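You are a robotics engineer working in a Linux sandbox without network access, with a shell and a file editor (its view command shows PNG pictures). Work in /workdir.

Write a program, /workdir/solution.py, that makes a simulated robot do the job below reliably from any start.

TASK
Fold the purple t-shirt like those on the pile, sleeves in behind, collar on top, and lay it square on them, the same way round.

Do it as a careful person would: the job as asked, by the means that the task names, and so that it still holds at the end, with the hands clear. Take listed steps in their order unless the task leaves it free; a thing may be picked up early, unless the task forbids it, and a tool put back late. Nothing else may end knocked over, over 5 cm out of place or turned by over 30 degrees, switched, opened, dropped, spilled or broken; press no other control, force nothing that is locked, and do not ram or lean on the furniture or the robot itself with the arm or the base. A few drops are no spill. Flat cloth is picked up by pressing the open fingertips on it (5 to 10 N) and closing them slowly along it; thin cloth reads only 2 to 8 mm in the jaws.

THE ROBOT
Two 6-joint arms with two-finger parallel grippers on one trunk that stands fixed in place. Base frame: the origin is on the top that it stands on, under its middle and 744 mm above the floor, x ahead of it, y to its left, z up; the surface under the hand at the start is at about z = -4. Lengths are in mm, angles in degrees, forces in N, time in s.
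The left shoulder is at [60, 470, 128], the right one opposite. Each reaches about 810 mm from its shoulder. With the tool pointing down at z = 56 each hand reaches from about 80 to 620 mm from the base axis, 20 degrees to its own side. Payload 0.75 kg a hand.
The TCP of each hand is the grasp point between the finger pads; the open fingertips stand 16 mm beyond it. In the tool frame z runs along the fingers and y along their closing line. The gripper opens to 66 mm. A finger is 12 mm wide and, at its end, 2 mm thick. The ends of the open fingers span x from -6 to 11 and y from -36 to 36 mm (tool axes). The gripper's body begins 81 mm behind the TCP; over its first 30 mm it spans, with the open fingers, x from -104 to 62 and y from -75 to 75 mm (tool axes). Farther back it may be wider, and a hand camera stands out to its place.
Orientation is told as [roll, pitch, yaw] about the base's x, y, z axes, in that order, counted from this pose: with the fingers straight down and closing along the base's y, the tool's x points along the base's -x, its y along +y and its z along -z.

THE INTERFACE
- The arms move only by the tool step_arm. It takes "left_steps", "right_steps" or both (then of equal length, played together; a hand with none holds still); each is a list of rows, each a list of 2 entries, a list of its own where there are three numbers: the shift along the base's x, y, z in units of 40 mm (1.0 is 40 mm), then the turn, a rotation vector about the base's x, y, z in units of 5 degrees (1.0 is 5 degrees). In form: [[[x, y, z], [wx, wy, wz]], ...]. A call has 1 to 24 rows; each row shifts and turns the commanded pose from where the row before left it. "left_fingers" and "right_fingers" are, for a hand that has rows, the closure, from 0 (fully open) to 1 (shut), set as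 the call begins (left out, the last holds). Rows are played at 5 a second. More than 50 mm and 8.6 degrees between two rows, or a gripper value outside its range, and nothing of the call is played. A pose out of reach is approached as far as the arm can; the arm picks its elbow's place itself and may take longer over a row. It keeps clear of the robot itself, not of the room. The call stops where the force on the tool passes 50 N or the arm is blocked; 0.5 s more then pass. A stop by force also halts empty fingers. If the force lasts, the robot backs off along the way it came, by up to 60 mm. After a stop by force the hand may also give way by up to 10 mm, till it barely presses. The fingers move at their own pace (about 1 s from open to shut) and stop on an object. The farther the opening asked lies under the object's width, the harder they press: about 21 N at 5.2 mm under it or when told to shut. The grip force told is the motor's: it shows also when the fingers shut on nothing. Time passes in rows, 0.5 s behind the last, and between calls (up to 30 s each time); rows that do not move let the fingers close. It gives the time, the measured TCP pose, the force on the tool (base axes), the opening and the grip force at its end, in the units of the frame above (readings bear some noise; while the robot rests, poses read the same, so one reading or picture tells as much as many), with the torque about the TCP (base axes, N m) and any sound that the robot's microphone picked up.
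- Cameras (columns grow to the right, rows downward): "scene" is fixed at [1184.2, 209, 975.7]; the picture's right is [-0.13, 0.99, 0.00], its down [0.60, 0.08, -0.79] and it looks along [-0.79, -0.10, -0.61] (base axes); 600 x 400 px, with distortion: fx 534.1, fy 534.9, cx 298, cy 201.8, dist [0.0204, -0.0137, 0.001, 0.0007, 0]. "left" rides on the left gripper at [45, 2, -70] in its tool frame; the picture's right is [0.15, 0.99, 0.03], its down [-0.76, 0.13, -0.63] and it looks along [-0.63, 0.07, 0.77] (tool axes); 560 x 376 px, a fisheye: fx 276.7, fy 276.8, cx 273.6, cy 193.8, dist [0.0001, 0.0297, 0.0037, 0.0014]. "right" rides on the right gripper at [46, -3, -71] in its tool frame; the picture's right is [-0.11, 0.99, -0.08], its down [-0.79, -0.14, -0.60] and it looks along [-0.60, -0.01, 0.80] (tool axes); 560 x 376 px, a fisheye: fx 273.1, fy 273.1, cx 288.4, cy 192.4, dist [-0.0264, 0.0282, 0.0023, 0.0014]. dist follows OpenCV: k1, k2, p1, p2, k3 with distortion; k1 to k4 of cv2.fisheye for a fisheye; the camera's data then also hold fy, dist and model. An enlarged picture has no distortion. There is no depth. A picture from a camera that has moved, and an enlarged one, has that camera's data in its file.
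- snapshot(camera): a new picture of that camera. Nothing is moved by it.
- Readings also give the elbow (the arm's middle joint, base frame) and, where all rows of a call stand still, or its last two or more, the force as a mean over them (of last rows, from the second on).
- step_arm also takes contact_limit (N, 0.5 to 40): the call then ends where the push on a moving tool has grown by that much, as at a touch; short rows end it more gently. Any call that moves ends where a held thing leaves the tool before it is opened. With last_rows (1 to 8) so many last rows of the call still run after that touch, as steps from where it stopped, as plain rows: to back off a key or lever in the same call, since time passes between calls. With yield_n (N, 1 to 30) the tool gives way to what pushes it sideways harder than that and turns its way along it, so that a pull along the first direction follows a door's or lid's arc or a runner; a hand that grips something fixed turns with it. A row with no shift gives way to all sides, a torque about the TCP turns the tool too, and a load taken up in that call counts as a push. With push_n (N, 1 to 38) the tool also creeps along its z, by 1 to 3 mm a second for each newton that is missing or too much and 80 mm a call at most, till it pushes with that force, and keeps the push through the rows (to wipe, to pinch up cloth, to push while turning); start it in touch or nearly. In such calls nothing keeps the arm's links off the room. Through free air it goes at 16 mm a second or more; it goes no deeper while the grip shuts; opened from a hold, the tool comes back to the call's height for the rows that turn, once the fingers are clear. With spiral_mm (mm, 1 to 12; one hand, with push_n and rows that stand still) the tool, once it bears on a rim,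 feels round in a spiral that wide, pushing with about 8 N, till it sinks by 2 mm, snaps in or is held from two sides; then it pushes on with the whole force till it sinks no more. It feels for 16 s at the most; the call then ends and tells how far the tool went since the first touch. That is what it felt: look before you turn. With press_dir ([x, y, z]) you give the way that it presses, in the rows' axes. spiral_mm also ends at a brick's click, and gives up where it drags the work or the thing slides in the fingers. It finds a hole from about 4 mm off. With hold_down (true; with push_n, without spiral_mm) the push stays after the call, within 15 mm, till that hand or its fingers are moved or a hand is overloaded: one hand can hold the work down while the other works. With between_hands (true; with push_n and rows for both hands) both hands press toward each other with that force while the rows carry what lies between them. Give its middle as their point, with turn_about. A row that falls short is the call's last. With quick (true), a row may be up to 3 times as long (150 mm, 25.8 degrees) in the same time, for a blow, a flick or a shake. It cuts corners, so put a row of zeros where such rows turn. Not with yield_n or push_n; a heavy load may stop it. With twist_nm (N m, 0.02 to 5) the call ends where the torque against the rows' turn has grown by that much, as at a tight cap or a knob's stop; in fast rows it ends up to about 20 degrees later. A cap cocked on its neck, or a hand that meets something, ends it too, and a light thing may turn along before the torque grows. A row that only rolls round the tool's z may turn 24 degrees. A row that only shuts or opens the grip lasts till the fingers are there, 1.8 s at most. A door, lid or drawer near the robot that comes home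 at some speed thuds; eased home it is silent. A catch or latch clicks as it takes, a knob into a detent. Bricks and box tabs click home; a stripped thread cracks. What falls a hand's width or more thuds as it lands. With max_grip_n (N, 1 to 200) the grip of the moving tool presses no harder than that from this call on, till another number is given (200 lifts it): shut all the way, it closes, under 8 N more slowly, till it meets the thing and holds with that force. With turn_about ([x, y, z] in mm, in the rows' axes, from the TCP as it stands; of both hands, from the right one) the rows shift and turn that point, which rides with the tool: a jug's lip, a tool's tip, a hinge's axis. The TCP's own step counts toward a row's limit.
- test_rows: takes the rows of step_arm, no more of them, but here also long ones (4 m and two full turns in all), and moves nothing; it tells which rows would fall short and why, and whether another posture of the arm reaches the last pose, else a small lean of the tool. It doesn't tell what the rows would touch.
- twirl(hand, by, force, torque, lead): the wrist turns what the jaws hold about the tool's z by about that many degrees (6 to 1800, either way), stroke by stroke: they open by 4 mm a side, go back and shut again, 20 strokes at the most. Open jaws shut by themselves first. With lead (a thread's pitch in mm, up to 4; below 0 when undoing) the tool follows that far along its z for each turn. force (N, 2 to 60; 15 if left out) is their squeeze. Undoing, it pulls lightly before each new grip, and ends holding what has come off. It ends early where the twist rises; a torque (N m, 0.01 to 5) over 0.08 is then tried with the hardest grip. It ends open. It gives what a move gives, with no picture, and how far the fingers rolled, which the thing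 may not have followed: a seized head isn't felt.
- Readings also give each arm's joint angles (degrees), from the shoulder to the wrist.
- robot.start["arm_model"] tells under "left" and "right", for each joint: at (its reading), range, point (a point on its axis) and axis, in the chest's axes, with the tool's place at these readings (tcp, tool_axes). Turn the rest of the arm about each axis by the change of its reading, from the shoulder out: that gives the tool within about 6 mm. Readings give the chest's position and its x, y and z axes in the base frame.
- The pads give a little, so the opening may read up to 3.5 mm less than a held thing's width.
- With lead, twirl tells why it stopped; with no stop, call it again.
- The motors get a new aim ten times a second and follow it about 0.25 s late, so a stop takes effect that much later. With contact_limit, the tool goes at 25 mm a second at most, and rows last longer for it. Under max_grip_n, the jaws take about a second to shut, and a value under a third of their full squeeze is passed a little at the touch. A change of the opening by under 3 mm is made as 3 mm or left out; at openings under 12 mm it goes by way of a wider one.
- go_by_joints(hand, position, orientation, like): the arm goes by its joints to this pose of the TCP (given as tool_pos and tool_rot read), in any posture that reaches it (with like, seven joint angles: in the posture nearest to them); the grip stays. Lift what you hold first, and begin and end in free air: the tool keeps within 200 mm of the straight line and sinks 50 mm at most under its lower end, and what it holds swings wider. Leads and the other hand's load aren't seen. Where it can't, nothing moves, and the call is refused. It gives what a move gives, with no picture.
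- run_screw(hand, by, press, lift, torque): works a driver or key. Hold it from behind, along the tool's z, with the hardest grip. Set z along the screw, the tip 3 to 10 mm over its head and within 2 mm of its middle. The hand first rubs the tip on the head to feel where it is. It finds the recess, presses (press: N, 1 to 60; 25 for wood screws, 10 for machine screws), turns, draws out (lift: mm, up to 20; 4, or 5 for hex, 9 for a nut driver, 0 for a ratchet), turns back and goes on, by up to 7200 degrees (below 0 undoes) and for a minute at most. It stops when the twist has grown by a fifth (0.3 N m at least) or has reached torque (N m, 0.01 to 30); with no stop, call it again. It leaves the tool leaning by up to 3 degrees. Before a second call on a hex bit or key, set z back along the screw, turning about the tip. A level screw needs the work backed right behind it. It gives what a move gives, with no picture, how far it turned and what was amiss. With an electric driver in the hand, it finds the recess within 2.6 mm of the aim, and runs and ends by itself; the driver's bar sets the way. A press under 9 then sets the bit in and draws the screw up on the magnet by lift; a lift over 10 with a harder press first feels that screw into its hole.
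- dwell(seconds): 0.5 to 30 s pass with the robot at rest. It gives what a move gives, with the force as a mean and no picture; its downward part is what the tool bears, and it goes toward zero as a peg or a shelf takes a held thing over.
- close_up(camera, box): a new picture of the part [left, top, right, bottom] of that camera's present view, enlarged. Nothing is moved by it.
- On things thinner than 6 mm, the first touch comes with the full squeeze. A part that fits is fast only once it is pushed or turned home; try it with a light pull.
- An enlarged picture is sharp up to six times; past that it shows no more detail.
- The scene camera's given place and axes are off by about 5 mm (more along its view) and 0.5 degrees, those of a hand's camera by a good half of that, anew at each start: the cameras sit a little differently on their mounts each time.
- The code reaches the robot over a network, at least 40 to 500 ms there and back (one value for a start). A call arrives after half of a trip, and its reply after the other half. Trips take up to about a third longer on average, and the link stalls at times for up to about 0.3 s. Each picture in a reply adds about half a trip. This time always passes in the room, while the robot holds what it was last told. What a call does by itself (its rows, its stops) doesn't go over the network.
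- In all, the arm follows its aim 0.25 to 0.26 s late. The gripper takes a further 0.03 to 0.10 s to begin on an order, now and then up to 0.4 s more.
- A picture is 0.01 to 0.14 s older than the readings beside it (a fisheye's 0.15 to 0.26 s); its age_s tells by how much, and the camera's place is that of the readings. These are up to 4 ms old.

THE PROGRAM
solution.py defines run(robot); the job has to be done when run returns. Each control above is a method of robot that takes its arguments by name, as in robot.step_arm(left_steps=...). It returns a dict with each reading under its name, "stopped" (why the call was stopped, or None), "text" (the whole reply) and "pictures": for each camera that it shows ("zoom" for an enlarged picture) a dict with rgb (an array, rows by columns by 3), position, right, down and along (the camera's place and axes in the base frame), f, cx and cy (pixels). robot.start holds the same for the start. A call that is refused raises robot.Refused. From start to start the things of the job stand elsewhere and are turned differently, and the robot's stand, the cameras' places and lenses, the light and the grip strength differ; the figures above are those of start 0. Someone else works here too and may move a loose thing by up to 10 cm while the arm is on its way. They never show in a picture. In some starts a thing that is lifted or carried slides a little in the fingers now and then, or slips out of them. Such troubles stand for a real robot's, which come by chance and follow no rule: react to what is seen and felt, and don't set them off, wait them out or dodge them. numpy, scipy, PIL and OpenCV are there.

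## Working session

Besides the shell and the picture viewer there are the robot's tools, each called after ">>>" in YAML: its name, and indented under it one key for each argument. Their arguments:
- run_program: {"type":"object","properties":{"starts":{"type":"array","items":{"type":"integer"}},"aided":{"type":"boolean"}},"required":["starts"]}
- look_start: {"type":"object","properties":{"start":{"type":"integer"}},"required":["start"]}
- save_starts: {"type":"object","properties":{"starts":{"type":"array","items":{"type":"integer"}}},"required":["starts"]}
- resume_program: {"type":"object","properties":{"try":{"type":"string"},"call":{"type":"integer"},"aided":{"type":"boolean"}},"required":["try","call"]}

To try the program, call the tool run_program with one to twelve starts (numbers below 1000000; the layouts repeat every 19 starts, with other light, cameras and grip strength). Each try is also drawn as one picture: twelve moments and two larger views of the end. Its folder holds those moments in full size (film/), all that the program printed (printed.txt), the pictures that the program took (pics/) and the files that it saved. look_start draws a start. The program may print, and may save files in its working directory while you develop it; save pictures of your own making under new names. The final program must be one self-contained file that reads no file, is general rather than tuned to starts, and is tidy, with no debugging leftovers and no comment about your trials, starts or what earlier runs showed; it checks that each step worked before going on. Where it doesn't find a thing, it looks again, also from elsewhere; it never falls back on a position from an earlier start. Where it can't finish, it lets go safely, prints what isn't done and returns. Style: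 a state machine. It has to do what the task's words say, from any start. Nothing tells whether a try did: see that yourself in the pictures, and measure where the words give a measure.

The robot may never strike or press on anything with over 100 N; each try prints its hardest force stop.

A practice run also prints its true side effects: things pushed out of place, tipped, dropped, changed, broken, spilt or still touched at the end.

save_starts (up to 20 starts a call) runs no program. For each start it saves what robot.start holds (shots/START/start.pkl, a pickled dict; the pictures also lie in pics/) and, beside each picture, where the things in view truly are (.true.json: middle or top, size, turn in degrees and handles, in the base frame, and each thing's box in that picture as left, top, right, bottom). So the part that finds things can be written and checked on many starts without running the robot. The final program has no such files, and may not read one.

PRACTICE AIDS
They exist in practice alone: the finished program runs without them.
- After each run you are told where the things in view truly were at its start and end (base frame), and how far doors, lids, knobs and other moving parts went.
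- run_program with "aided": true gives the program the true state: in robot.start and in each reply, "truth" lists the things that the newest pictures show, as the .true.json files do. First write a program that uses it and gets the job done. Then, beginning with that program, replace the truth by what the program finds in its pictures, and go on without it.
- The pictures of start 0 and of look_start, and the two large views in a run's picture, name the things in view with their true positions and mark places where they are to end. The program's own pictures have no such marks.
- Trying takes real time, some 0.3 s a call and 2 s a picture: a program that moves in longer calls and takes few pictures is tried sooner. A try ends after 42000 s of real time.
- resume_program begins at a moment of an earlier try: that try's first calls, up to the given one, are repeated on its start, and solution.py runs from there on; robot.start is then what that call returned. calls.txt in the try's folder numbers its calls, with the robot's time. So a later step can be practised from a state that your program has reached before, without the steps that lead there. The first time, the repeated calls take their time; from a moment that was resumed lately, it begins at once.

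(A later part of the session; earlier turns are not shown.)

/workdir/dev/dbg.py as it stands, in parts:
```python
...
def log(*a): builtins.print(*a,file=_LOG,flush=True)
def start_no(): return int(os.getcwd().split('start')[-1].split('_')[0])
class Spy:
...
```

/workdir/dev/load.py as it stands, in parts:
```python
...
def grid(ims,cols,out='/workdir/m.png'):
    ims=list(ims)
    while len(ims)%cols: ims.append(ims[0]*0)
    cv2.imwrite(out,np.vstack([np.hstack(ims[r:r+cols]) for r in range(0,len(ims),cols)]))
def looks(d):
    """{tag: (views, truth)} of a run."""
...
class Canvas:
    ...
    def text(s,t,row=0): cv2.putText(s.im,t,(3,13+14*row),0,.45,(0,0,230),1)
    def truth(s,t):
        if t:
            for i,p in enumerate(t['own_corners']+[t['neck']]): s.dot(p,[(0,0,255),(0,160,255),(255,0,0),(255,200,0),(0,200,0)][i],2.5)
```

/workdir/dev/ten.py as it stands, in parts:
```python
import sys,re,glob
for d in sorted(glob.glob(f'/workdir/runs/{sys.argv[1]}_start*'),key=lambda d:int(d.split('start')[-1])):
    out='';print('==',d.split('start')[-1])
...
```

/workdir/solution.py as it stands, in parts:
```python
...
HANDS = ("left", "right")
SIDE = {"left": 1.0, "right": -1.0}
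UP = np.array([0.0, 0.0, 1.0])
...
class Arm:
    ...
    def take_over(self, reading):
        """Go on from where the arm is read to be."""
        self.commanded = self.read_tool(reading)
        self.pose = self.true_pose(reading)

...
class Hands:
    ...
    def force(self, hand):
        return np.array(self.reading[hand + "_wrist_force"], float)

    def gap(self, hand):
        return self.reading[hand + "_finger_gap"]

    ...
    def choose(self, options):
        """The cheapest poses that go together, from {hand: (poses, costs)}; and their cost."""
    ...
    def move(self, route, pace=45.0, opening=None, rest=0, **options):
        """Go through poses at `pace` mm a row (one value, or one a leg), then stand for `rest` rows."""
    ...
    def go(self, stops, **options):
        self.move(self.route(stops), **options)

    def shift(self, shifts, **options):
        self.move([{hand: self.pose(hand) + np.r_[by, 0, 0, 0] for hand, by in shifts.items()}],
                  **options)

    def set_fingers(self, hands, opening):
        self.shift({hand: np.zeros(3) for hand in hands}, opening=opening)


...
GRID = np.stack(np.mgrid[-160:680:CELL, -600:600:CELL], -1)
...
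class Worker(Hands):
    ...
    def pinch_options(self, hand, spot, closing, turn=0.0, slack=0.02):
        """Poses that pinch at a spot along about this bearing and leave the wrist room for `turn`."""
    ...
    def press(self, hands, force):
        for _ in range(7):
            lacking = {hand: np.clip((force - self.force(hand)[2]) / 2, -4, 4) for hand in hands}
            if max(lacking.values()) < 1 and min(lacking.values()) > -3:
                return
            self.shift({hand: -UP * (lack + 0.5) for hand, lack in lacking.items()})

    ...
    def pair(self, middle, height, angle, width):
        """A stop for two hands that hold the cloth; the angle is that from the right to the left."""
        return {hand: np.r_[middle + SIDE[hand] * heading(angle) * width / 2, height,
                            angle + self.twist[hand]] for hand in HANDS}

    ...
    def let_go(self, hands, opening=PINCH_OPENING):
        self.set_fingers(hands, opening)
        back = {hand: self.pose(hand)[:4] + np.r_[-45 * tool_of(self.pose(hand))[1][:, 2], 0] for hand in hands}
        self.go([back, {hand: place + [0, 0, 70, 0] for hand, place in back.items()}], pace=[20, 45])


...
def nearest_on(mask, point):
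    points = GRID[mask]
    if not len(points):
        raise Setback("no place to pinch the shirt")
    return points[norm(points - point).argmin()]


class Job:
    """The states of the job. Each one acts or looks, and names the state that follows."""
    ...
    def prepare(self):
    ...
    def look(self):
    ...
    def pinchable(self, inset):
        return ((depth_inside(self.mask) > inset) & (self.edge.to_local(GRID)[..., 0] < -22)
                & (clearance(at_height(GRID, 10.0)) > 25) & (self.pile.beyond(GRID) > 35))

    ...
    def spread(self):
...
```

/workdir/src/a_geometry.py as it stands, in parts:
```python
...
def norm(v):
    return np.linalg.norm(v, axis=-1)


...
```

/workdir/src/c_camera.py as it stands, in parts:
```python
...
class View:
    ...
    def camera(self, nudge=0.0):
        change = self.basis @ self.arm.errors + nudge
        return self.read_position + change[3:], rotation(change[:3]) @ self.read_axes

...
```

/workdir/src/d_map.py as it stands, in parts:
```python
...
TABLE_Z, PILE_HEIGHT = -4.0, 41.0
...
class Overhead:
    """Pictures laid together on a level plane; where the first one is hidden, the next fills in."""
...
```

```bash
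cd /workdir && grep -v tension runs/010_start7/log.txt | sed -n 14,45p | cut -c1-220; echo; grep -v tension runs/010_start4/log.txt | sed -n '/STATE fold_first_side/,/STATE spread/p' | cut -c1-260
```

```text
   site (array([105.,  50.]), 0.0)
#23 _m<pinch<g<lay_out w22 t19.9 L [181, 302, 125] F[1.9, -3.3, 0.6] g42.9/0 R [308, 102, 118] F[-3.4, -8.9, -2.0] g42.9/0 
#24 _m<pinch<g<lay_out w46 t22.0 L [179, 302, 18] F[0.7, 0.1, 1.7] g42.9/0 R [311, 106, 16] F[1.5, 1.6, 5.2] g42.9/0 
#25 _m<press<pinch w61 t22.8 L [180, 302, 15] F[-3.2, 4.7, 17.2] g42.5/0 R [311, 106, 15] F[1.9, 2.3, 8.5] g42.5/0 
#26 _m<press<pinch w79 t23.7 L [180, 302, 15] F[0.1, -2.7, 9.7] g42.5/0 R [312, 106, 15] F[1.6, 3.5, 9.0] g42.5/0 
#27 _m<set_fingers<pinch w201 t29.4 L [179, 303, 15] F[0.7, -0.5, 2.3] g3.5/21 R [314, 106, 15] F[-2.7, -6.1, 6.3] g6.2/5 
   pinch {'left': array([176. , 308. ,  -4. , -67.9,   0. ,  -0. ]), 'right': array([308. , 120. ,  -4. , 118. , -15. ,  28.3])}
#28 _m<lift_pair<lay_out w286 t34.0 L [312, 128, 488] F[0.9, -1.3, -0.2] g3.1/21 R [330, -94, 483] F[5.1, 4.9, 6.3] g5.9/4 
#29 _m<stretch<lay_out w298 t34.8 L [311, 134, 493] F[1.5, -6.0, 7.0] g3.1/21 R [329, -100, 483] F[5.6, 5.3, 7.3] g5.9/4 
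#30 _m<stretch<lay_out w308 t35.7 L [312, 141, 493] F[1.8, -5.3, 7.5] g3.1/21 R [330, -106, 485] F[4.9, 6.4, 6.4] g5.9/4 
#31 _m<stretch<lay_out w321 t36.7 L [312, 148, 494] F[1.8, -5.4, 6.1] g3.1/21 R [324, -122, 497] F[-5.0, -4.7, -8.7] g5.9/5 
#32 _m<stretch<lay_out w330 t37.6 L [311, 155, 494] F[2.0, -5.2, 6.5] g3.1/21 R [328, -122, 489] F[3.9, 5.7, 7.7] g5.9/4 
#33 _m<stretch<lay_out w343 t38.6 L [310, 169, 502] F[-2.8, 2.2, -8.9] g3.1/21 R [330, -127, 485] F[5.2, 6.0, 9.7] g5.9/4 
#34 _m<stretch<lay_out w354 t39.5 L [314, 171, 500] F[2.4, -4.7, 4.4] g3.1/20 R [330, -134, 486] F[5.6, 7.3, 8.8] g5.9/4 
#35 _m<stretch<lay_out w368 t40.3 L [316, 174, 494] F[3.4, -7.4, 8.6] g3.1/21 R [330, -140, 486] F[5.7, 7.5, 8.6] g5.9/4 
#36 _m<stretch<lay_out w382 t41.2 L [315, 179, 493] F[3.5, -9.6, 7.0] g3.1/21 R [330, -145, 486] F[5.5, 9.0, 8.2] g5.9/4 
#37 _m<stretch<lay_out w407 t42.9 L [315, 192, 497] F[-2.6, 4.3, -8.3] g3.1/21 R [331, -157, 488] F[2.0, 1.8, 4.3] g0.0/16 EXTRA ['stopped in row 1 (right hand): the held thing left the tool; the commanded pose is now th
SETBACK stopped in row 1 (right hand): the held thing left the tool; the commanded pose is now the measured one
#38 _m w425 t44.3 L [313, 188, 458] F[-1.3, 3.6, -7.1] g3.1/21 EXTRA ['stopped in row 1 (right hand): the held thing left the tool; the commanded pose is now the measured one']
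SETBACK2 stopped in row 1 (right hand): the held thing left the tool; the commanded pose is now the measured one
#39 _m<set_fingers w445 t45.7 L [314, 188, 459] F[-1.0, 1.1, -3.0] g43.3/0 R [332, -157, 489] F[2.8, -0.1, 5.6] g42.9/0 
STATE inspect
#40 _m<survey<survey<look w456 t48.7 L [220, 198, 522] F[0.9, -0.6, -1.4] g65.9/0 R [303, -334, 512] F[0.4, 0.4, -2.2] g65.9/0 
#43 _m<go_outward<stand_by<look w459 t52.0 L [282, 235, 324] F[-1.1, -0.5, 1.8] g65.9/0 R [280, -247, 323] F[0.1, -0.4, 1.9] g65.9/0 
LOOK setback 22284.0 {'own_corners': [[245.0, 122.0, 0.0], [348.0, 141.0, 0.0], [313.0, 273.0, 0.0], [389.0, 153.0, 0.0]], 'neck': [336.0, 257.0, 24.0], 'top_z': 87.0, 'lies_open': 0.23}
STATE spread
   site (array([105.,  50.]), 0.0)
#44 _m<pinch<g<lay_out w461 t54.0 L [272, 251, 131] F[0.3, -0.1, 1.6] g42.9/0 R [299, 44, 117] F[-2.3, -7.2, -0.9] g42.9/0 
#45 _m<pinch<g<lay_out w475 t55.7 L [273, 248, 22] F[-0.3, -0.2, 5.8] g42.9/0 R [300, 52, 16] F[0.2, 0.8, 6.3] g42.9/0 
#46 _m<press<pinch w489 t56.5 L [274, 248, 21] F[-1.9, 0.1, 11.4] g42.5/0 R [300, 52, 16] F[-1.5, -2.0, 7.8] g42.9/0 
#47 _m<set_fingers<pinch w599 t62.1 L [275, 248, 20] F[1.0, -0.3, 8.6] g3.9/22 R [300, 53, 15] F[-0.1, -0.5, 6.2] g5.5/4 
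   pinch {'left': array([270., 254.,  -4., -74.,   0.,  -0.]), 'right': array([302. ,  64. ,  -4. ,  79.8,   3.5,  19.7])}

STATE fold_first_side
   site (array([ 115., -110.]), -15.0)
#114 _m<pinch<g<lay_out w1440 t167.1 L [324, 54, 117] F[-3.9, 6.4, -1.9] g42.9/0 R [324, -305, 131] F[0.1, 1.2, 2.6] g42.6/0 
#115 _m<pinch<g<lay_out w1445 t168.7 L [325, 47, 12] F[-0.1, -1.0, 9.7] g42.9/0 R [324, -305, 18] F[0.4, 0.8, 2.8] g42.6/0 
#116 _m<press<pinch w1452 t169.4 L [325, 47, 12] F[0.7, -1.1, 10.1] g42.9/0 R [324, -305, 15] F[1.2, 0.9, 3.3] g42.6/0 
#117 _m<press<pinch w1458 t170.2 L [325, 47, 12] F[0.2, -1.8, 9.8] g42.9/0 R [324, -305, 14] F[-0.1, 0.6, 7.0] g42.6/0 
#118 _m<press<pinch w1465 t171.0 L [325, 46, 12] F[0.8, -0.3, 11.4] g42.9/0 R [324, -304, 13] F[-1.9, -1.3, 12.6] g42.9/1 
#119 _m<set_fingers<pinch w1527 t176.5 L [325, 45, 12] F[2.4, -2.2, 9.4] g4.9/6 R [326, -304, 13] F[0.2, -0.1, 13.7] g6.5/6 
   pinch {'left': array([328. ,  50. ,  -4. , -90.6,  -0. ,  -0. ]), 'right': array([ 324. , -308. ,   -4. ,   89.4,    0. ,    0. ])}
#120 _m<lift_pair<lay_out w1553 t180.3 L [364, 105, 376] F[4.7, -6.7, 5.4] g4.6/4 R [276, -220, 397] F[-4.4, -4.5, -8.2] g3.4/33 
#121 _m<stretch<lay_out w1558 t181.1 L [366, 111, 376] F[4.6, -6.9, 7.3] g4.6/4 R [276, -220, 394] F[3.2, 4.1, 5.0] g3.4/33 
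#122 _m<stretch<lay_out w1565 t182.2 L [366, 123, 388] F[-6.0, 6.6, -8.2] g4.6/4 R [274, -226, 392] F[3.8, 5.8, 6.8] g3.4/33 
#123 _m<stretch<lay_out w1569 t183.0 L [370, 127, 387] F[2.9, -3.3, 4.7] g4.6/4 R [273, -233, 393] F[3.0, 6.2, 6.8] g3.4/32 
#124 _m<stretch<lay_out w1575 t183.8 L [374, 130, 378] F[5.0, -8.8, 7.1] g4.6/4 R [271, -241, 392] F[3.1, 6.5, 5.9] g3.4/33 
#125 _m<stretch<lay_out w1581 t184.6 L [376, 135, 375] F[6.1, -9.6, 6.8] g4.6/4 R [270, -246, 392] F[4.4, 7.8, 6.6] g3.4/33 
#126 _m<lay_out<fold_first_side w1618 t189.8 L [168, 74, 14] F[4.6, -8.2, 12.7] g4.6/5 R [63, -303, 19] F[2.3, 1.8, 3.5] g3.4/33 
#127 _m<set_fingers<let_go w1627 t191.2 L [161, 75, 14] F[-0.7, -3.7, 13.9] g42.2/0 R [61, -303, 17] F[1.4, -0.3, 2.1] g43.3/0 
#128 _m<let_go<lay_out w1633 t192.8 L [165, 81, 106] F[-1.1, 0.4, -3.6] g42.6/0 R [61, -302, 124] F[0.9, 1.4, -2.8] g43.3/0 
STATE check_first_side
#129 _m<survey<survey<look w1634 t195.8 L [199, 229, 511] F[0.9, 0.3, -2.9] g65.7/0 R [244, -147, 513] F[0.1, -0.5, -1.8] g66.1/0 
#132 _m<go_outward<stand_by<look w1637 t198.7 L [286, 237, 315] F[0.7, -0.5, 1.7] g65.7/0 R [278, -234, 324] F[-0.1, 0.5, 1.8] g66.1/0 
   __init__ (1384, -110.0)
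LOOK fold_first_side 116924.0 {'own_corners': [[217.0, 78.0, 13.0], [392.0, 18.0, -1.0], [384.0, -306.0, 5.0], [193.0, -270.0, 8.0]], 'neck': [142.0, -331.0, -3.0], 'top_z': 15.0, 'lies_open': 0.76}
STATE fold_second_side
#133 _m<pinch<g<fold_second_side w1638 t200.3 L [369, 6, 115] F[-5.9, 8.5, -3.2] g42.6/0 R [388, -289, 128] F[1.0, 0.7, 2.6] g42.9/0 
#134 _m<pinch<g<fold_second_side w1642 t201.8 L [372, 4, 12] F[2.5, -4.4, 13.3] g42.9/1 R [391, -290, 18] F[0.9, 1.0, 2.3] g42.9/0 
#135 _m<press<pinch w1647 t202.6 L [372, 4, 12] F[2.6, -4.6, 15.4] g42.9/1 R [390, -291, 14] F[1.3, 0.7, 2.4] g42.9/0 
#136 _m<press<pinch w1653 t203.4 L [372, 4, 12] F[2.3, -4.4, 11.5] g42.9/1 R [391, -290, 13] F[-0.3, -0.1, 8.4] g43.3/1 
#137 _m<set_fingers<pinch w1664 t204.8 L [370, 4, 12] F[-2.2, -0.3, 11.9] g3.4/32 R [392, -289, 14] F[1.0, 1.2, 9.5] g2.7/33 
   pinch {'left': array([ 378. ,   10. ,   -4. , -106.1,   -0. ,   -0. ]), 'right': array([ 390. , -294. ,   -4. ,   73.9,    0. ,    0. ])}
#138 _m<swing<fold_second_side w1693 t209.4 L [276, 40, 16] F[3.9, -3.0, 11.0] g3.4/33 R [104, -207, 30] F[1.4, 1.6, 2.0] g2.3/33 
#139 _m<set_fingers<let_go w1701 t210.8 L [269, 37, 16] F[0.7, -4.9, 9.7] g42.9/0 R [103, -208, 29] F[0.8, 0.2, 2.5] g42.6/0 
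#140 _m<let_go<swing w1708 t212.4 L [271, 40, 109] F[0.4, 0.8, -3.3] g43.3/0 R [102, -208, 132] F[-0.3, 0.2, -3.2] g42.6/0 
STATE check_strip
#141 _m<survey<survey<look w1709 t215.4 L [199, 229, 511] F[-0.4, 0.4, -4.4] g66.1/0 R [234, -145, 514] F[1.3, 0.2, -2.0] g66.1/0 
#144 _m<go_outward<stand_by<look w1712 t218.3 L [285, 237, 315] F[-0.2, -0.7, 2.4] g66.1/0 R [278, -233, 324] F[-0.6, 0.8, 1.4] g66.1/0 
LOOK fold_second_side 69228.0 {'own_corners': [[227.0, 79.0, 13.0], [274.0, 61.0, 16.0], [100.0, -222.0, 36.0], [202.0, -264.0, 11.0]], 'neck': [155.0, -329.0, -3.0], 'top_z': 36.0, 'lies_open': 0.47}
STATE halve
#145 _m<pinch<g<halve w1713 t220.2 R [248, 63, 121] F[-3.9, -9.9, -2.9] g38.0/0 
#146 _m<pinch<g<halve w1715 t221.8 R [246, 66, 17] F[1.1, 3.3, 1.8] g38.0/0 
#147 _m<press<pinch w1720 t222.6 R [246, 67, 16] F[2.6, 4.8, 14.5] g38.4/1 
#148 _m<set_fingers<pinch w1732 t224.6 R [246, 67, 16] F[-3.0, -7.4, 6.2] g3.4/33 
   pinch {'right': array([241.4,  67. ,  -4. , -15.2,   0. ,  -0. ])}
#149 _m<swing<halve w1768 t230.0 R [136, -326, 81] F[-1.6, -3.8, -1.7] g3.4/34 
#150 _m<swing<halve w1778 t231.4 R [135, -331, 34] F[-1.3, -3.5, 0.5] g3.0/33 
#151 _m<set_fingers<let_go w1787 t232.6 R [135, -332, 34] F[-1.7, -4.3, 0.2] g34.2/0 
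#152 _m<let_go<swing w1802 t234.8 R [142, -313, 135] F[0.2, 1.5, -3.6] g34.2/0 
STATE check_packet
#153 _m<survey<survey<look w1826 t238.7 L [198, 230, 511] F[1.4, -1.0, -2.8] g66.1/0 R [192, -119, 515] F[0.6, -0.6, -3.4] g66.1/0 
#156 _m<go_outward<stand_by<look w1846 t241.6 L [285, 238, 313] F[0.6, -0.3, 1.9] g66.1/0 R [279, -232, 325] F[-0.1, 1.4, 1.6] g66.1/0 
LOOK halve 41048.0 {'own_corners': [[89.0, -354.0, -3.0], [143.0, -308.0, -1.0], [91.0, -223.0, 17.0], [205.0, -256.0, 5.0]], 'neck': [157.0, -319.0, -3.0], 'top_z': 47.0, 'lies_open': 0.26}
STATE stack
#157 _m<pinch<g<stack w1860 t243.9 L [165, -156, 106] F[-1.2, 9.9, -0.6] g46.0/0 
#158 _m<pinch<g<stack w1877 t246.1 L [156, -170, 25] F[-0.5, -0.6, 9.3] g45.6/0 
#159 _m<set_fingers<pinch w1902 t248.3 L [153, -172, 25] F[-0.4, 1.5, 10.9] g6.5/18 
   pinch {'left': array([ 178.2, -172. ,   -4. , -216.4,   25.7,  -19. ])}
#160 _m<stack w1934 t251.3 L [124, -251, 230] F[0.9, 1.7, -3.8] g4.6/33 
SETBACK an arm fell short of its pose
#161 _m w1951 t252.9 L [181, -245, 64] F[0.2, 7.5, 2.1] g4.6/33 
SETBACK2 an arm fell short of its pose
   TROUBLE [1] {'left': array([ 216.3, -255.8,   65.7, -216.4,   15.6,  -57.2]), 'right': array([ 280. , -240. ,  300. ,   86.3,    0. ,    0. ])}
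#162 _m<set_fingers w1964 t254.2 L [183, -245, 62] F[0.2, 9.6, 2.2] g42.6/0 R [280, -233, 323] F[0.0, 1.1, 2.4] g42.9/0 
STATE inspect
#163 _m<survey<survey<look w1981 t257.8 L [199, 224, 516] F[0.4, 0.2, -3.5] g65.4/0 R [161, -238, 516] F[1.2, 1.0, -1.6] g66.1/0 
#166 _m<go_outward<stand_by<look w1984 t260.7 L [284, 233, 321] F[-0.1, -0.6, 1.9] g65.4/0 R [279, -235, 324] F[0.5, 0.1, 0.5] g66.1/0 
LOOK setback 32788.0 {'own_corners': [[83.0, -265.0, -3.0], [169.0, -296.0, 13.0], [169.0, -210.0, 12.0], [218.0, -230.0, 7.0]], 'neck': [160.0, -262.0, -3.0], 'top_z': 77.0, 'lies_open': 0.21}
STATE spread
```

```bash
cd /workdir && ls runs/010_start4/pics | tr '\n' ' '; cat > dev/v3.py <<'E'
from load import *
ims=[]
for a in sys.argv[3:]:
    d,tags=a.split(':'); L=looks('/workdir/runs/'+d.replace('_','_start'))
    for t in tags.split(','):
        tag=[k for k in L if k.startswith('%02d'%int(t))][0]; V,T=L[tag]
        V.sort(key=lambda v:norm(v.camera()[0][:2]-np.array(T['middle'][:2])) if T and 'middle' in T else 0)
        O=Overhead(V,TABLE_Z+8); C=Canvas(O,float(sys.argv[2]),(20,520),(-420,420)); C.truth(T); C.text(d+' '+tag); ims.append(C.im)
grid(ims,int(sys.argv[1]))
E
cd dev && python v3.py 2 1.0 010_4:5,6,7,8 010_14:5,6
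```

```text
000_left.json 000_left.png 000_right.json 000_right.png 000_scene.json 000_scene.png 002_left.json 002_left.png 003_right.json 003_right.png 005_left.json 005_left.png 006_right.json 006_right.png 008_left.json 008_left.png 009_right.json 009_right.png 012_left.json 012_left.png 013_right.json 013_right.png 015_left.json 015_left.png 016_right.json 016_right.png 018_left.json 018_left.png 019_right.json 019_right.png 022_left.json 022_left.png 023_right.json 023_right.png 053_left.json 053_left.png 054_right.json 054_right.png 078_left.json 078_left.png 079_right.json 079_right.png 105_left.json 105_left.png 106_right.json 106_right.png 134_left.json 134_left.png 135_right.json 135_right.png 156_left.json 156_left.png 157_right.json 157_right.png 170_left.json 170_left.png 171_right.json 171_right.png 184_left.json 184_left.png 185_right.json 185_right.png 195_left.json 195_left.png 196_right.json 196_right.png 220_left.json 220_left.png 221_right.json 221_right.png 
```

View /workdir/m.png

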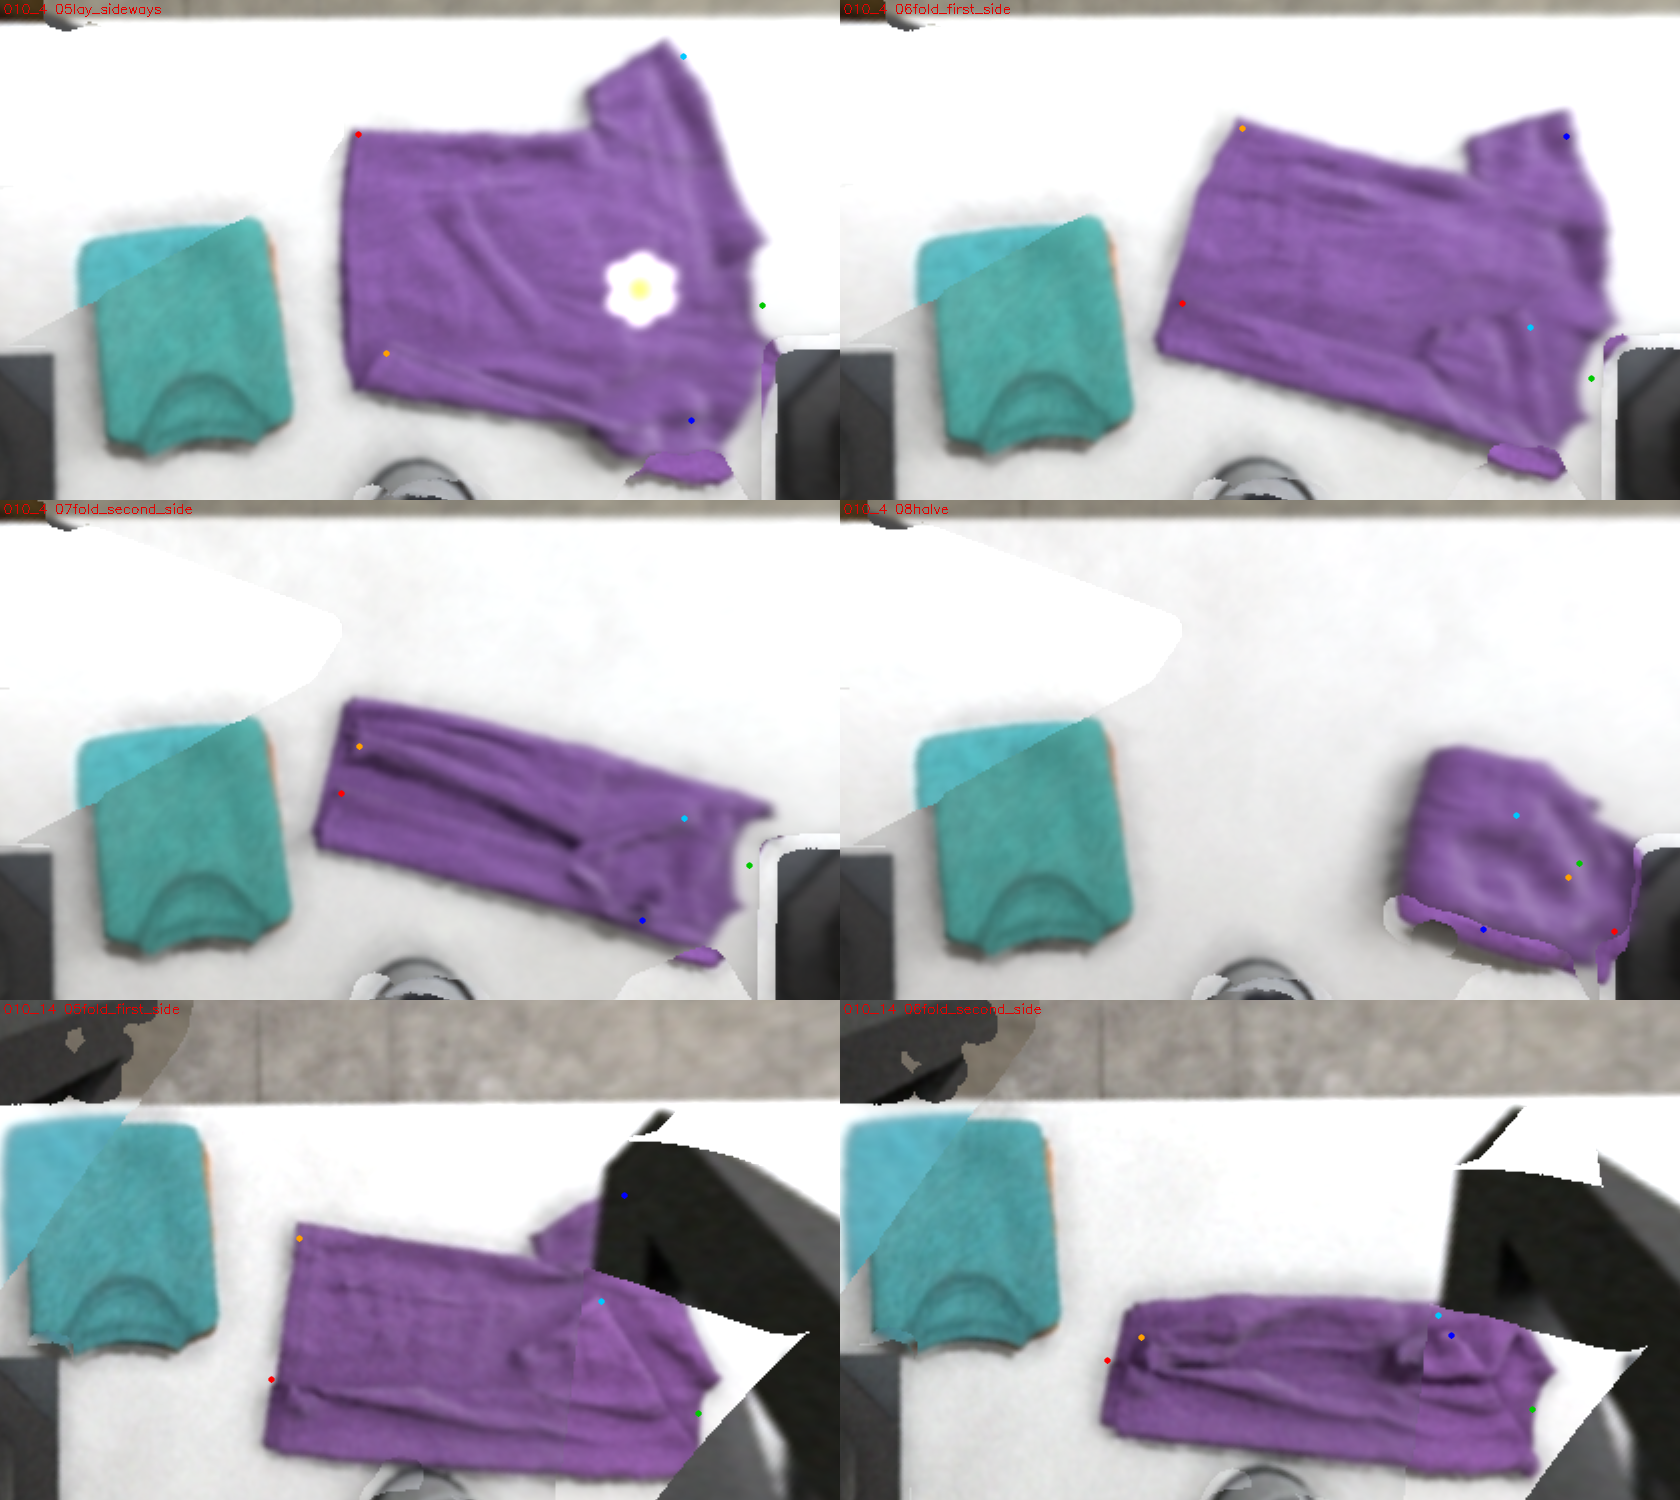

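```bash
cd /workdir && cp -r src src_v1 && cat > dev/e8.py <<'E'
def run(robot):
    R=Spy(robot); J=Job(R); H=J.hands; n=start_no(); rng=np.random.default_rng(n)
    try:
        J.prepare(); J.look()
        st=H.stretch
        def stretch(middle,height,angle,width,widest):
            H.go([H.pair(middle,height,angle,275)]); return 275
        H.stretch=stretch
        J.spread(); J.look()
    except Setback as e: log('SETBACK',e); H.let_go(HANDS); J.look()
    ok=J.pinchable(30); mid=GRID[J.mask].mean(0)
    def G(): return ' '.join('%.1f/%.0f'%(H.gap(h),H.reading[h+'_grasp_force']) for h in HANDS)
    def weak(): return any(H.gap(h)>1 and H.reading[h+'_grasp_force']<15 for h in HANDS)
    Z={h:np.zeros(3) for h in HANDS}
    def F(o,**k):
        t=H.reading['time']; H.shift(Z,opening=o,**k); return G()+' (%.1fs)'%(H.reading['time']-t)
    def lift(z): H.shift({h:UP*z for h in HANDS},pace=15); return G()
    order=list(rng.permutation(10))+list(rng.permutation(10)); first=True
    for k,c in enumerate(order):
        if time.time()-R.t0>1350: break
        try:
            spots={h:nearest_on(ok,mid+[rng.uniform(-90,90),SIDE[h]*rng.uniform(85,130)]) for h in HANDS}
            poses,_=H.choose({h:H.pinch_options(h,spots[h],0,slack=.1) for h in HANDS})
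            at=lambda r:{h:np.r_[p[:2],TABLE_Z+r,p[3:]] for h,p in poses.items()}
            op={5:26,6:66}.get(c,43)
            if first: H.move([at(110)],pace=80); first=False
            H.move([at(35),at(16),at(0)],pace=[45,45,8],opening=op,max_grip_n=200)
            H.press(poses,9); out=['Fz '+' '.join('%.0f'%H.force(h)[2] for h in HANDS)]
            if c in(0,5,6): out+=[F(0)]
            if c==1: out+=[F(0,max_grip_n=18)]
            if c==2: out+=[F(0,max_grip_n=7),F(0,max_grip_n=200)]
            if c==3: out+=[F(13),F(0)]
            if c==4: out+=[F(13),lift(7),F(0)]
            if c==7:
                out+=[F(0,push_n=6,rest=7)]
                for h in HANDS: H.arms[h].take_over(H.reading)
            if c==8: out+=[F(1.0)]
            if c==9: out+=[F(0,rest=7)]
            log('CLOSE',c,' > '.join(out))
            for f in rng.permutation(4)[:2]:
                if not weak(): break
                b=G()
                if f==0: r=F(0,rest=2)
                if f==1: r=F(0,max_grip_n=17,rest=2)
                if f==2: r=F(13)+' > '+F(0,rest=4)
                if f==3: r=lift(25)
                log('FIX',f,c,b,'>',r)
            H.move([at(4)],opening=43,rest=3); H.move([at(35)])
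        except Setback as e: log('SETBACK',e); H.set_fingers(HANDS,43)
        except robot.Refused as e: log('REFUSED',c,e); [H.arms[h].take_over(H.reading) for h in HANDS]
E
cat src/*.py dev/dbg.py dev/e8.py > solution.py && python -c "import ast;ast.parse(open('solution.py').read())"
```

```text
(no output)
```

>>> run_program:
  starts: [0,4,6,18,9,2,20,13,7,3]
  aided: true

```text
start 0: the program ran to its end; ended at 175 s after 93 calls; force stops 0; side effects: kid tee is still touched; picture: runs/011_start0/film.png
truly, at the start (base frame, mm): purple t-shirt middle [264.0, -166.0, 21.0], its own corners (two of the hem, then the upper outer ends) [[248.0, -156.0, -3.0], [271.0, -219.0, -3.0], [286.0, -258.0, 1.0], [213.0, -81.0, -4.0]], the middle of its top edge [243.0, -279.0, -3.0], 24% lying open; folded t-shirt middle [264.0, 314.0, 27.0], turned 81.0 degrees; folded t-shirt middle [255.0, 316.0, 6.0], turned 78.0 degrees
truly, at the end (base frame, mm): purple t-shirt middle [222.0, -55.0, 4.0], its own corners (two of the hem, then the upper outer ends) [[319.0, 169.0, 0.0], [428.0, -94.0, 2.0], [237.0, -213.0, -3.0], [97.0, 87.0, -3.0]], the middle of its top edge [77.0, -142.0, -3.0], 65% lying open; folded t-shirt middle [255.0, 316.0, 6.0], turned 78.0 degrees; folded t-shirt middle [264.0, 314.0, 27.0], turned 81.0 degrees

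start 4: the program ran to its end; ended at 170 s after 103 calls; force stops 0; side effects: kid tee is still touched; picture: runs/011_start4/film.png
truly, at the start (base frame, mm): purple t-shirt middle [282.0, -137.0, 21.0], its own corners (two of the hem, then the upper outer ends) [[267.0, -125.0, -4.0], [283.0, -190.0, -4.0], [293.0, -231.0, 0.0], [239.0, -47.0, -4.0]], the middle of its top edge [249.0, -247.0, -4.0], 24% lying open; folded t-shirt middle [183.0, 228.0, 26.0], turned 95.0 degrees; folded t-shirt middle [171.0, 220.0, 5.0], turned 93.0 degrees
truly, at the end (base frame, mm): purple t-shirt middle [188.0, -151.0, 6.0], its own corners (two of the hem, then the upper outer ends) [[194.0, 67.0, -2.0], [367.0, -90.0, 2.0], [266.0, -290.0, -4.0], [81.0, -12.0, -4.0]], the middle of its top edge [73.0, -248.0, -2.0], 56% lying open; folded t-shirt middle [171.0, 220.0, 5.0], turned 93.0 degrees; folded t-shirt middle [183.0, 228.0, 26.0], turned 95.0 degrees

start 6: the program ran to its end; ended at 163 s after 91 calls; force stops 0; side effects: kid tee is still touched; picture: runs/011_start6/film.png
truly, at the start (base frame, mm): purple t-shirt middle [210.0, 207.0, 23.0], its own corners (two of the hem, then the upper outer ends) [[228.0, 201.0, -2.0], [192.0, 257.0, -2.0], [169.0, 292.0, 2.0], [279.0, 136.0, -2.0]], the middle of its top edge [206.0, 322.0, -2.0], 24% lying open; folded t-shirt middle [288.0, -322.0, 28.0], turned -68.0 degrees; folded t-shirt middle [296.0, -309.0, 7.0], turned -71.0 degrees
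truly, at the end (base frame, mm): purple t-shirt middle [224.0, 69.0, 5.0], its own corners (two of the hem, then the upper outer ends) [[337.0, -140.0, -1.0], [420.0, 143.0, 10.0], [271.0, 233.0, 16.0], [177.0, -94.0, 10.0]], the middle of its top edge [150.0, 154.0, 20.0], 61% lying open; folded t-shirt middle [296.0, -309.0, 7.0], turned -71.0 degrees; folded t-shirt middle [288.0, -322.0, 28.0], turned -68.0 degrees

start 18: the program ran to its end; ended at 159 s after 96 calls; force stops 0; side effects: kid tee is still touched; picture: runs/011_start18/film.png
truly, at the start (base frame, mm): purple t-shirt middle [223.0, -172.0, 21.0], its own corners (two of the hem, then the upper outer ends) [[205.0, -166.0, -3.0], [242.0, -222.0, -3.0], [266.0, -257.0, 1.0], [153.0, -103.0, -4.0]], the middle of its top edge [230.0, -287.0, -3.0], 24% lying open; folded t-shirt middle [200.0, 238.0, 27.0], turned 64.0 degrees; folded t-shirt middle [191.0, 234.0, 5.0], turned 61.0 degrees
truly, at the end (base frame, mm): purple t-shirt middle [172.0, -126.0, 6.0], its own corners (two of the hem, then the upper outer ends) [[348.0, 22.0, -1.0], [337.0, -223.0, 3.0], [192.0, -306.0, 0.0], [122.0, 49.0, -4.0]], the middle of its top edge [14.0, -173.0, -3.0], 65% lying open; folded t-shirt middle [191.0, 234.0, 5.0], turned 61.0 degrees; folded t-shirt middle [200.0, 238.0, 27.0], turned 64.0 degrees

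start 9: the program ran to its end; ended at 164 s after 100 calls; force stops 0; side effects: none; picture: runs/011_start9/film.png
truly, at the start (base frame, mm): purple t-shirt middle [216.0, -266.0, 16.0], its own corners (two of the hem, then the upper outer ends) [[198.0, -259.0, -9.0], [231.0, -317.0, -8.0], [252.0, -354.0, -4.0], [151.0, -191.0, -9.0]], the middle of its top edge [214.0, -381.0, -8.0], 24% lying open; folded t-shirt middle [168.0, 229.0, 21.0], turned 113.0 degrees; folded t-shirt middle [160.0, 217.0, 0.0], turned 110.0 degrees
truly, at the end (base frame, mm): purple t-shirt middle [178.0, -146.0, -1.0], its own corners (two of the hem, then the upper outer ends) [[201.0, 37.0, -3.0], [373.0, -94.0, 0.0], [202.0, -283.0, -9.0], [106.0, 1.0, -9.0]], the middle of its top edge [64.0, -248.0, -8.0], 56% lying open; folded t-shirt middle [160.0, 217.0, 0.0], turned 110.0 degrees; folded t-shirt middle [168.0, 229.0, 21.0], turned 113.0 degrees

start 2: the program ran to its end; ended at 149 s after 88 calls; force stops 0; side effects: kid tee is still touched; picture: runs/011_start2/film.png
truly, at the start (base frame, mm): purple t-shirt middle [217.0, -180.0, 21.0], its own corners (two of the hem, then the upper outer ends) [[199.0, -176.0, -3.0], [241.0, -228.0, -3.0], [268.0, -261.0, 1.0], [141.0, -117.0, -3.0]], the middle of its top edge [234.0, -294.0, -3.0], 24% lying open; folded t-shirt middle [170.0, 257.0, 27.0], turned 96.0 degrees; folded t-shirt middle [161.0, 254.0, 6.0], turned 93.0 degrees
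truly, at the end (base frame, mm): purple t-shirt middle [172.0, -98.0, 6.0], its own corners (two of the hem, then the upper outer ends) [[291.0, 99.0, -1.0], [305.0, -138.0, -3.0], [138.0, -262.0, -2.0], [95.0, 74.0, -3.0]], the middle of its top edge [35.0, -173.0, -3.0], 63% lying open; folded t-shirt middle [161.0, 254.0, 6.0], turned 93.0 degrees; folded t-shirt middle [170.0, 257.0, 27.0], turned 96.0 degrees

start 20: the program ran to its end; ended at 171 s after 80 calls; force stops 0; side effects: none; picture: runs/011_start20/film.png
truly, at the start (base frame, mm): purple t-shirt middle [240.0, 282.0, 19.0], its own corners (two of the hem, then the upper outer ends) [[258.0, 274.0, -6.0], [227.0, 334.0, -6.0], [208.0, 371.0, -2.0], [301.0, 204.0, -6.0]], the middle of its top edge [247.0, 397.0, -6.0], 24% lying open; folded t-shirt middle [141.0, -242.0, 24.0], turned -113.0 degrees; folded t-shirt middle [150.0, -242.0, 3.0], turned -116.0 degrees
truly, at the end (base frame, mm): purple t-shirt middle [253.0, 113.0, 0.0], its own corners (two of the hem, then the upper outer ends) [[320.0, -106.0, -5.0], [468.0, 132.0, -1.0], [311.0, 231.0, 5.0], [173.0, -29.0, -2.0]], the middle of its top edge [155.0, 221.0, 2.0], 58% lying open; folded t-shirt middle [150.0, -242.0, 3.0], turned -116.0 degrees; folded t-shirt middle [141.0, -242.0, 24.0], turned -113.0 degrees

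start 13: the program ran to its end; ended at 164 s after 99 calls; force stops 0; side effects: kid tee is still touched; picture: runs/011_start13/film.png
truly, at the start (base frame, mm): purple t-shirt middle [260.0, -225.0, 25.0], its own corners (two of the hem, then the upper outer ends) [[242.0, -225.0, 1.0], [292.0, -268.0, 1.0], [325.0, -295.0, 5.0], [174.0, -177.0, 1.0]], the middle of its top edge [299.0, -334.0, 1.0], 24% lying open; folded t-shirt middle [210.0, 253.0, 31.0], turned 87.0 degrees; folded t-shirt middle [200.0, 255.0, 10.0], turned 84.0 degrees
truly, at the end (base frame, mm): purple t-shirt middle [194.0, -95.0, 9.0], its own corners (two of the hem, then the upper outer ends) [[271.0, 116.0, 11.0], [376.0, -159.0, 10.0], [236.0, -222.0, 1.0], [110.0, 41.0, 1.0]], the middle of its top edge [69.0, -185.0, 2.0], 55% lying open; folded t-shirt middle [200.0, 255.0, 10.0], turned 84.0 degrees; folded t-shirt middle [210.0, 253.0, 31.0], turned 87.0 degrees

start 7: the program ran to its end; ended at 161 s after 91 calls; force stops 0; side effects: kid tee is still touched; picture: runs/011_start7/film.png
truly, at the start (base frame, mm): purple t-shirt middle [225.0, 194.0, 24.0], its own corners (two of the hem, then the upper outer ends) [[244.0, 190.0, 0.0], [202.0, 243.0, 0.0], [176.0, 275.0, 4.0], [300.0, 130.0, 0.0]], the middle of its top edge [210.0, 308.0, 0.0], 24% lying open; folded t-shirt middle [309.0, -325.0, 30.0], turned -56.0 degrees; folded t-shirt middle [315.0, -320.0, 9.0], turned -59.0 degrees
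truly, at the end (base frame, mm): purple t-shirt middle [251.0, 89.0, 9.0], its own corners (two of the hem, then the upper outer ends) [[327.0, -117.0, 6.0], [451.0, 117.0, 13.0], [314.0, 247.0, 15.0], [200.0, -59.0, 0.0]], the middle of its top edge [176.0, 184.0, 22.0], 57% lying open; folded t-shirt middle [315.0, -320.0, 9.0], turned -59.0 degrees; folded t-shirt middle [309.0, -325.0, 30.0], turned -56.0 degrees

start 3: the program ran to its end; ended at 158 s after 104 calls; force stops 0; side effects: kid tee is still touched; picture: runs/011_start3/film.png
truly, at the start (base frame, mm): purple t-shirt middle [229.0, -240.0, 21.0], its own corners (two of the hem, then the upper outer ends) [[213.0, -229.0, -3.0], [234.0, -293.0, -3.0], [247.0, -333.0, 1.0], [180.0, -154.0, -4.0]], the middle of its top edge [205.0, -352.0, -3.0], 24% lying open; folded t-shirt middle [250.0, 224.0, 27.0], turned 71.0 degrees; folded t-shirt middle [240.0, 225.0, 6.0], turned 68.0 degrees
truly, at the end (base frame, mm): purple t-shirt middle [195.0, -100.0, 7.0], its own corners (two of the hem, then the upper outer ends) [[298.0, 96.0, 7.0], [403.0, -161.0, 1.0], [154.0, -270.0, -2.0], [122.0, 53.0, -3.0]], the middle of its top edge [52.0, -177.0, -3.0], 64% lying open; folded t-shirt middle [240.0, 225.0, 6.0], turned 68.0 degrees; folded t-shirt middle [250.0, 224.0, 27.0], turned 71.0 degrees
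```

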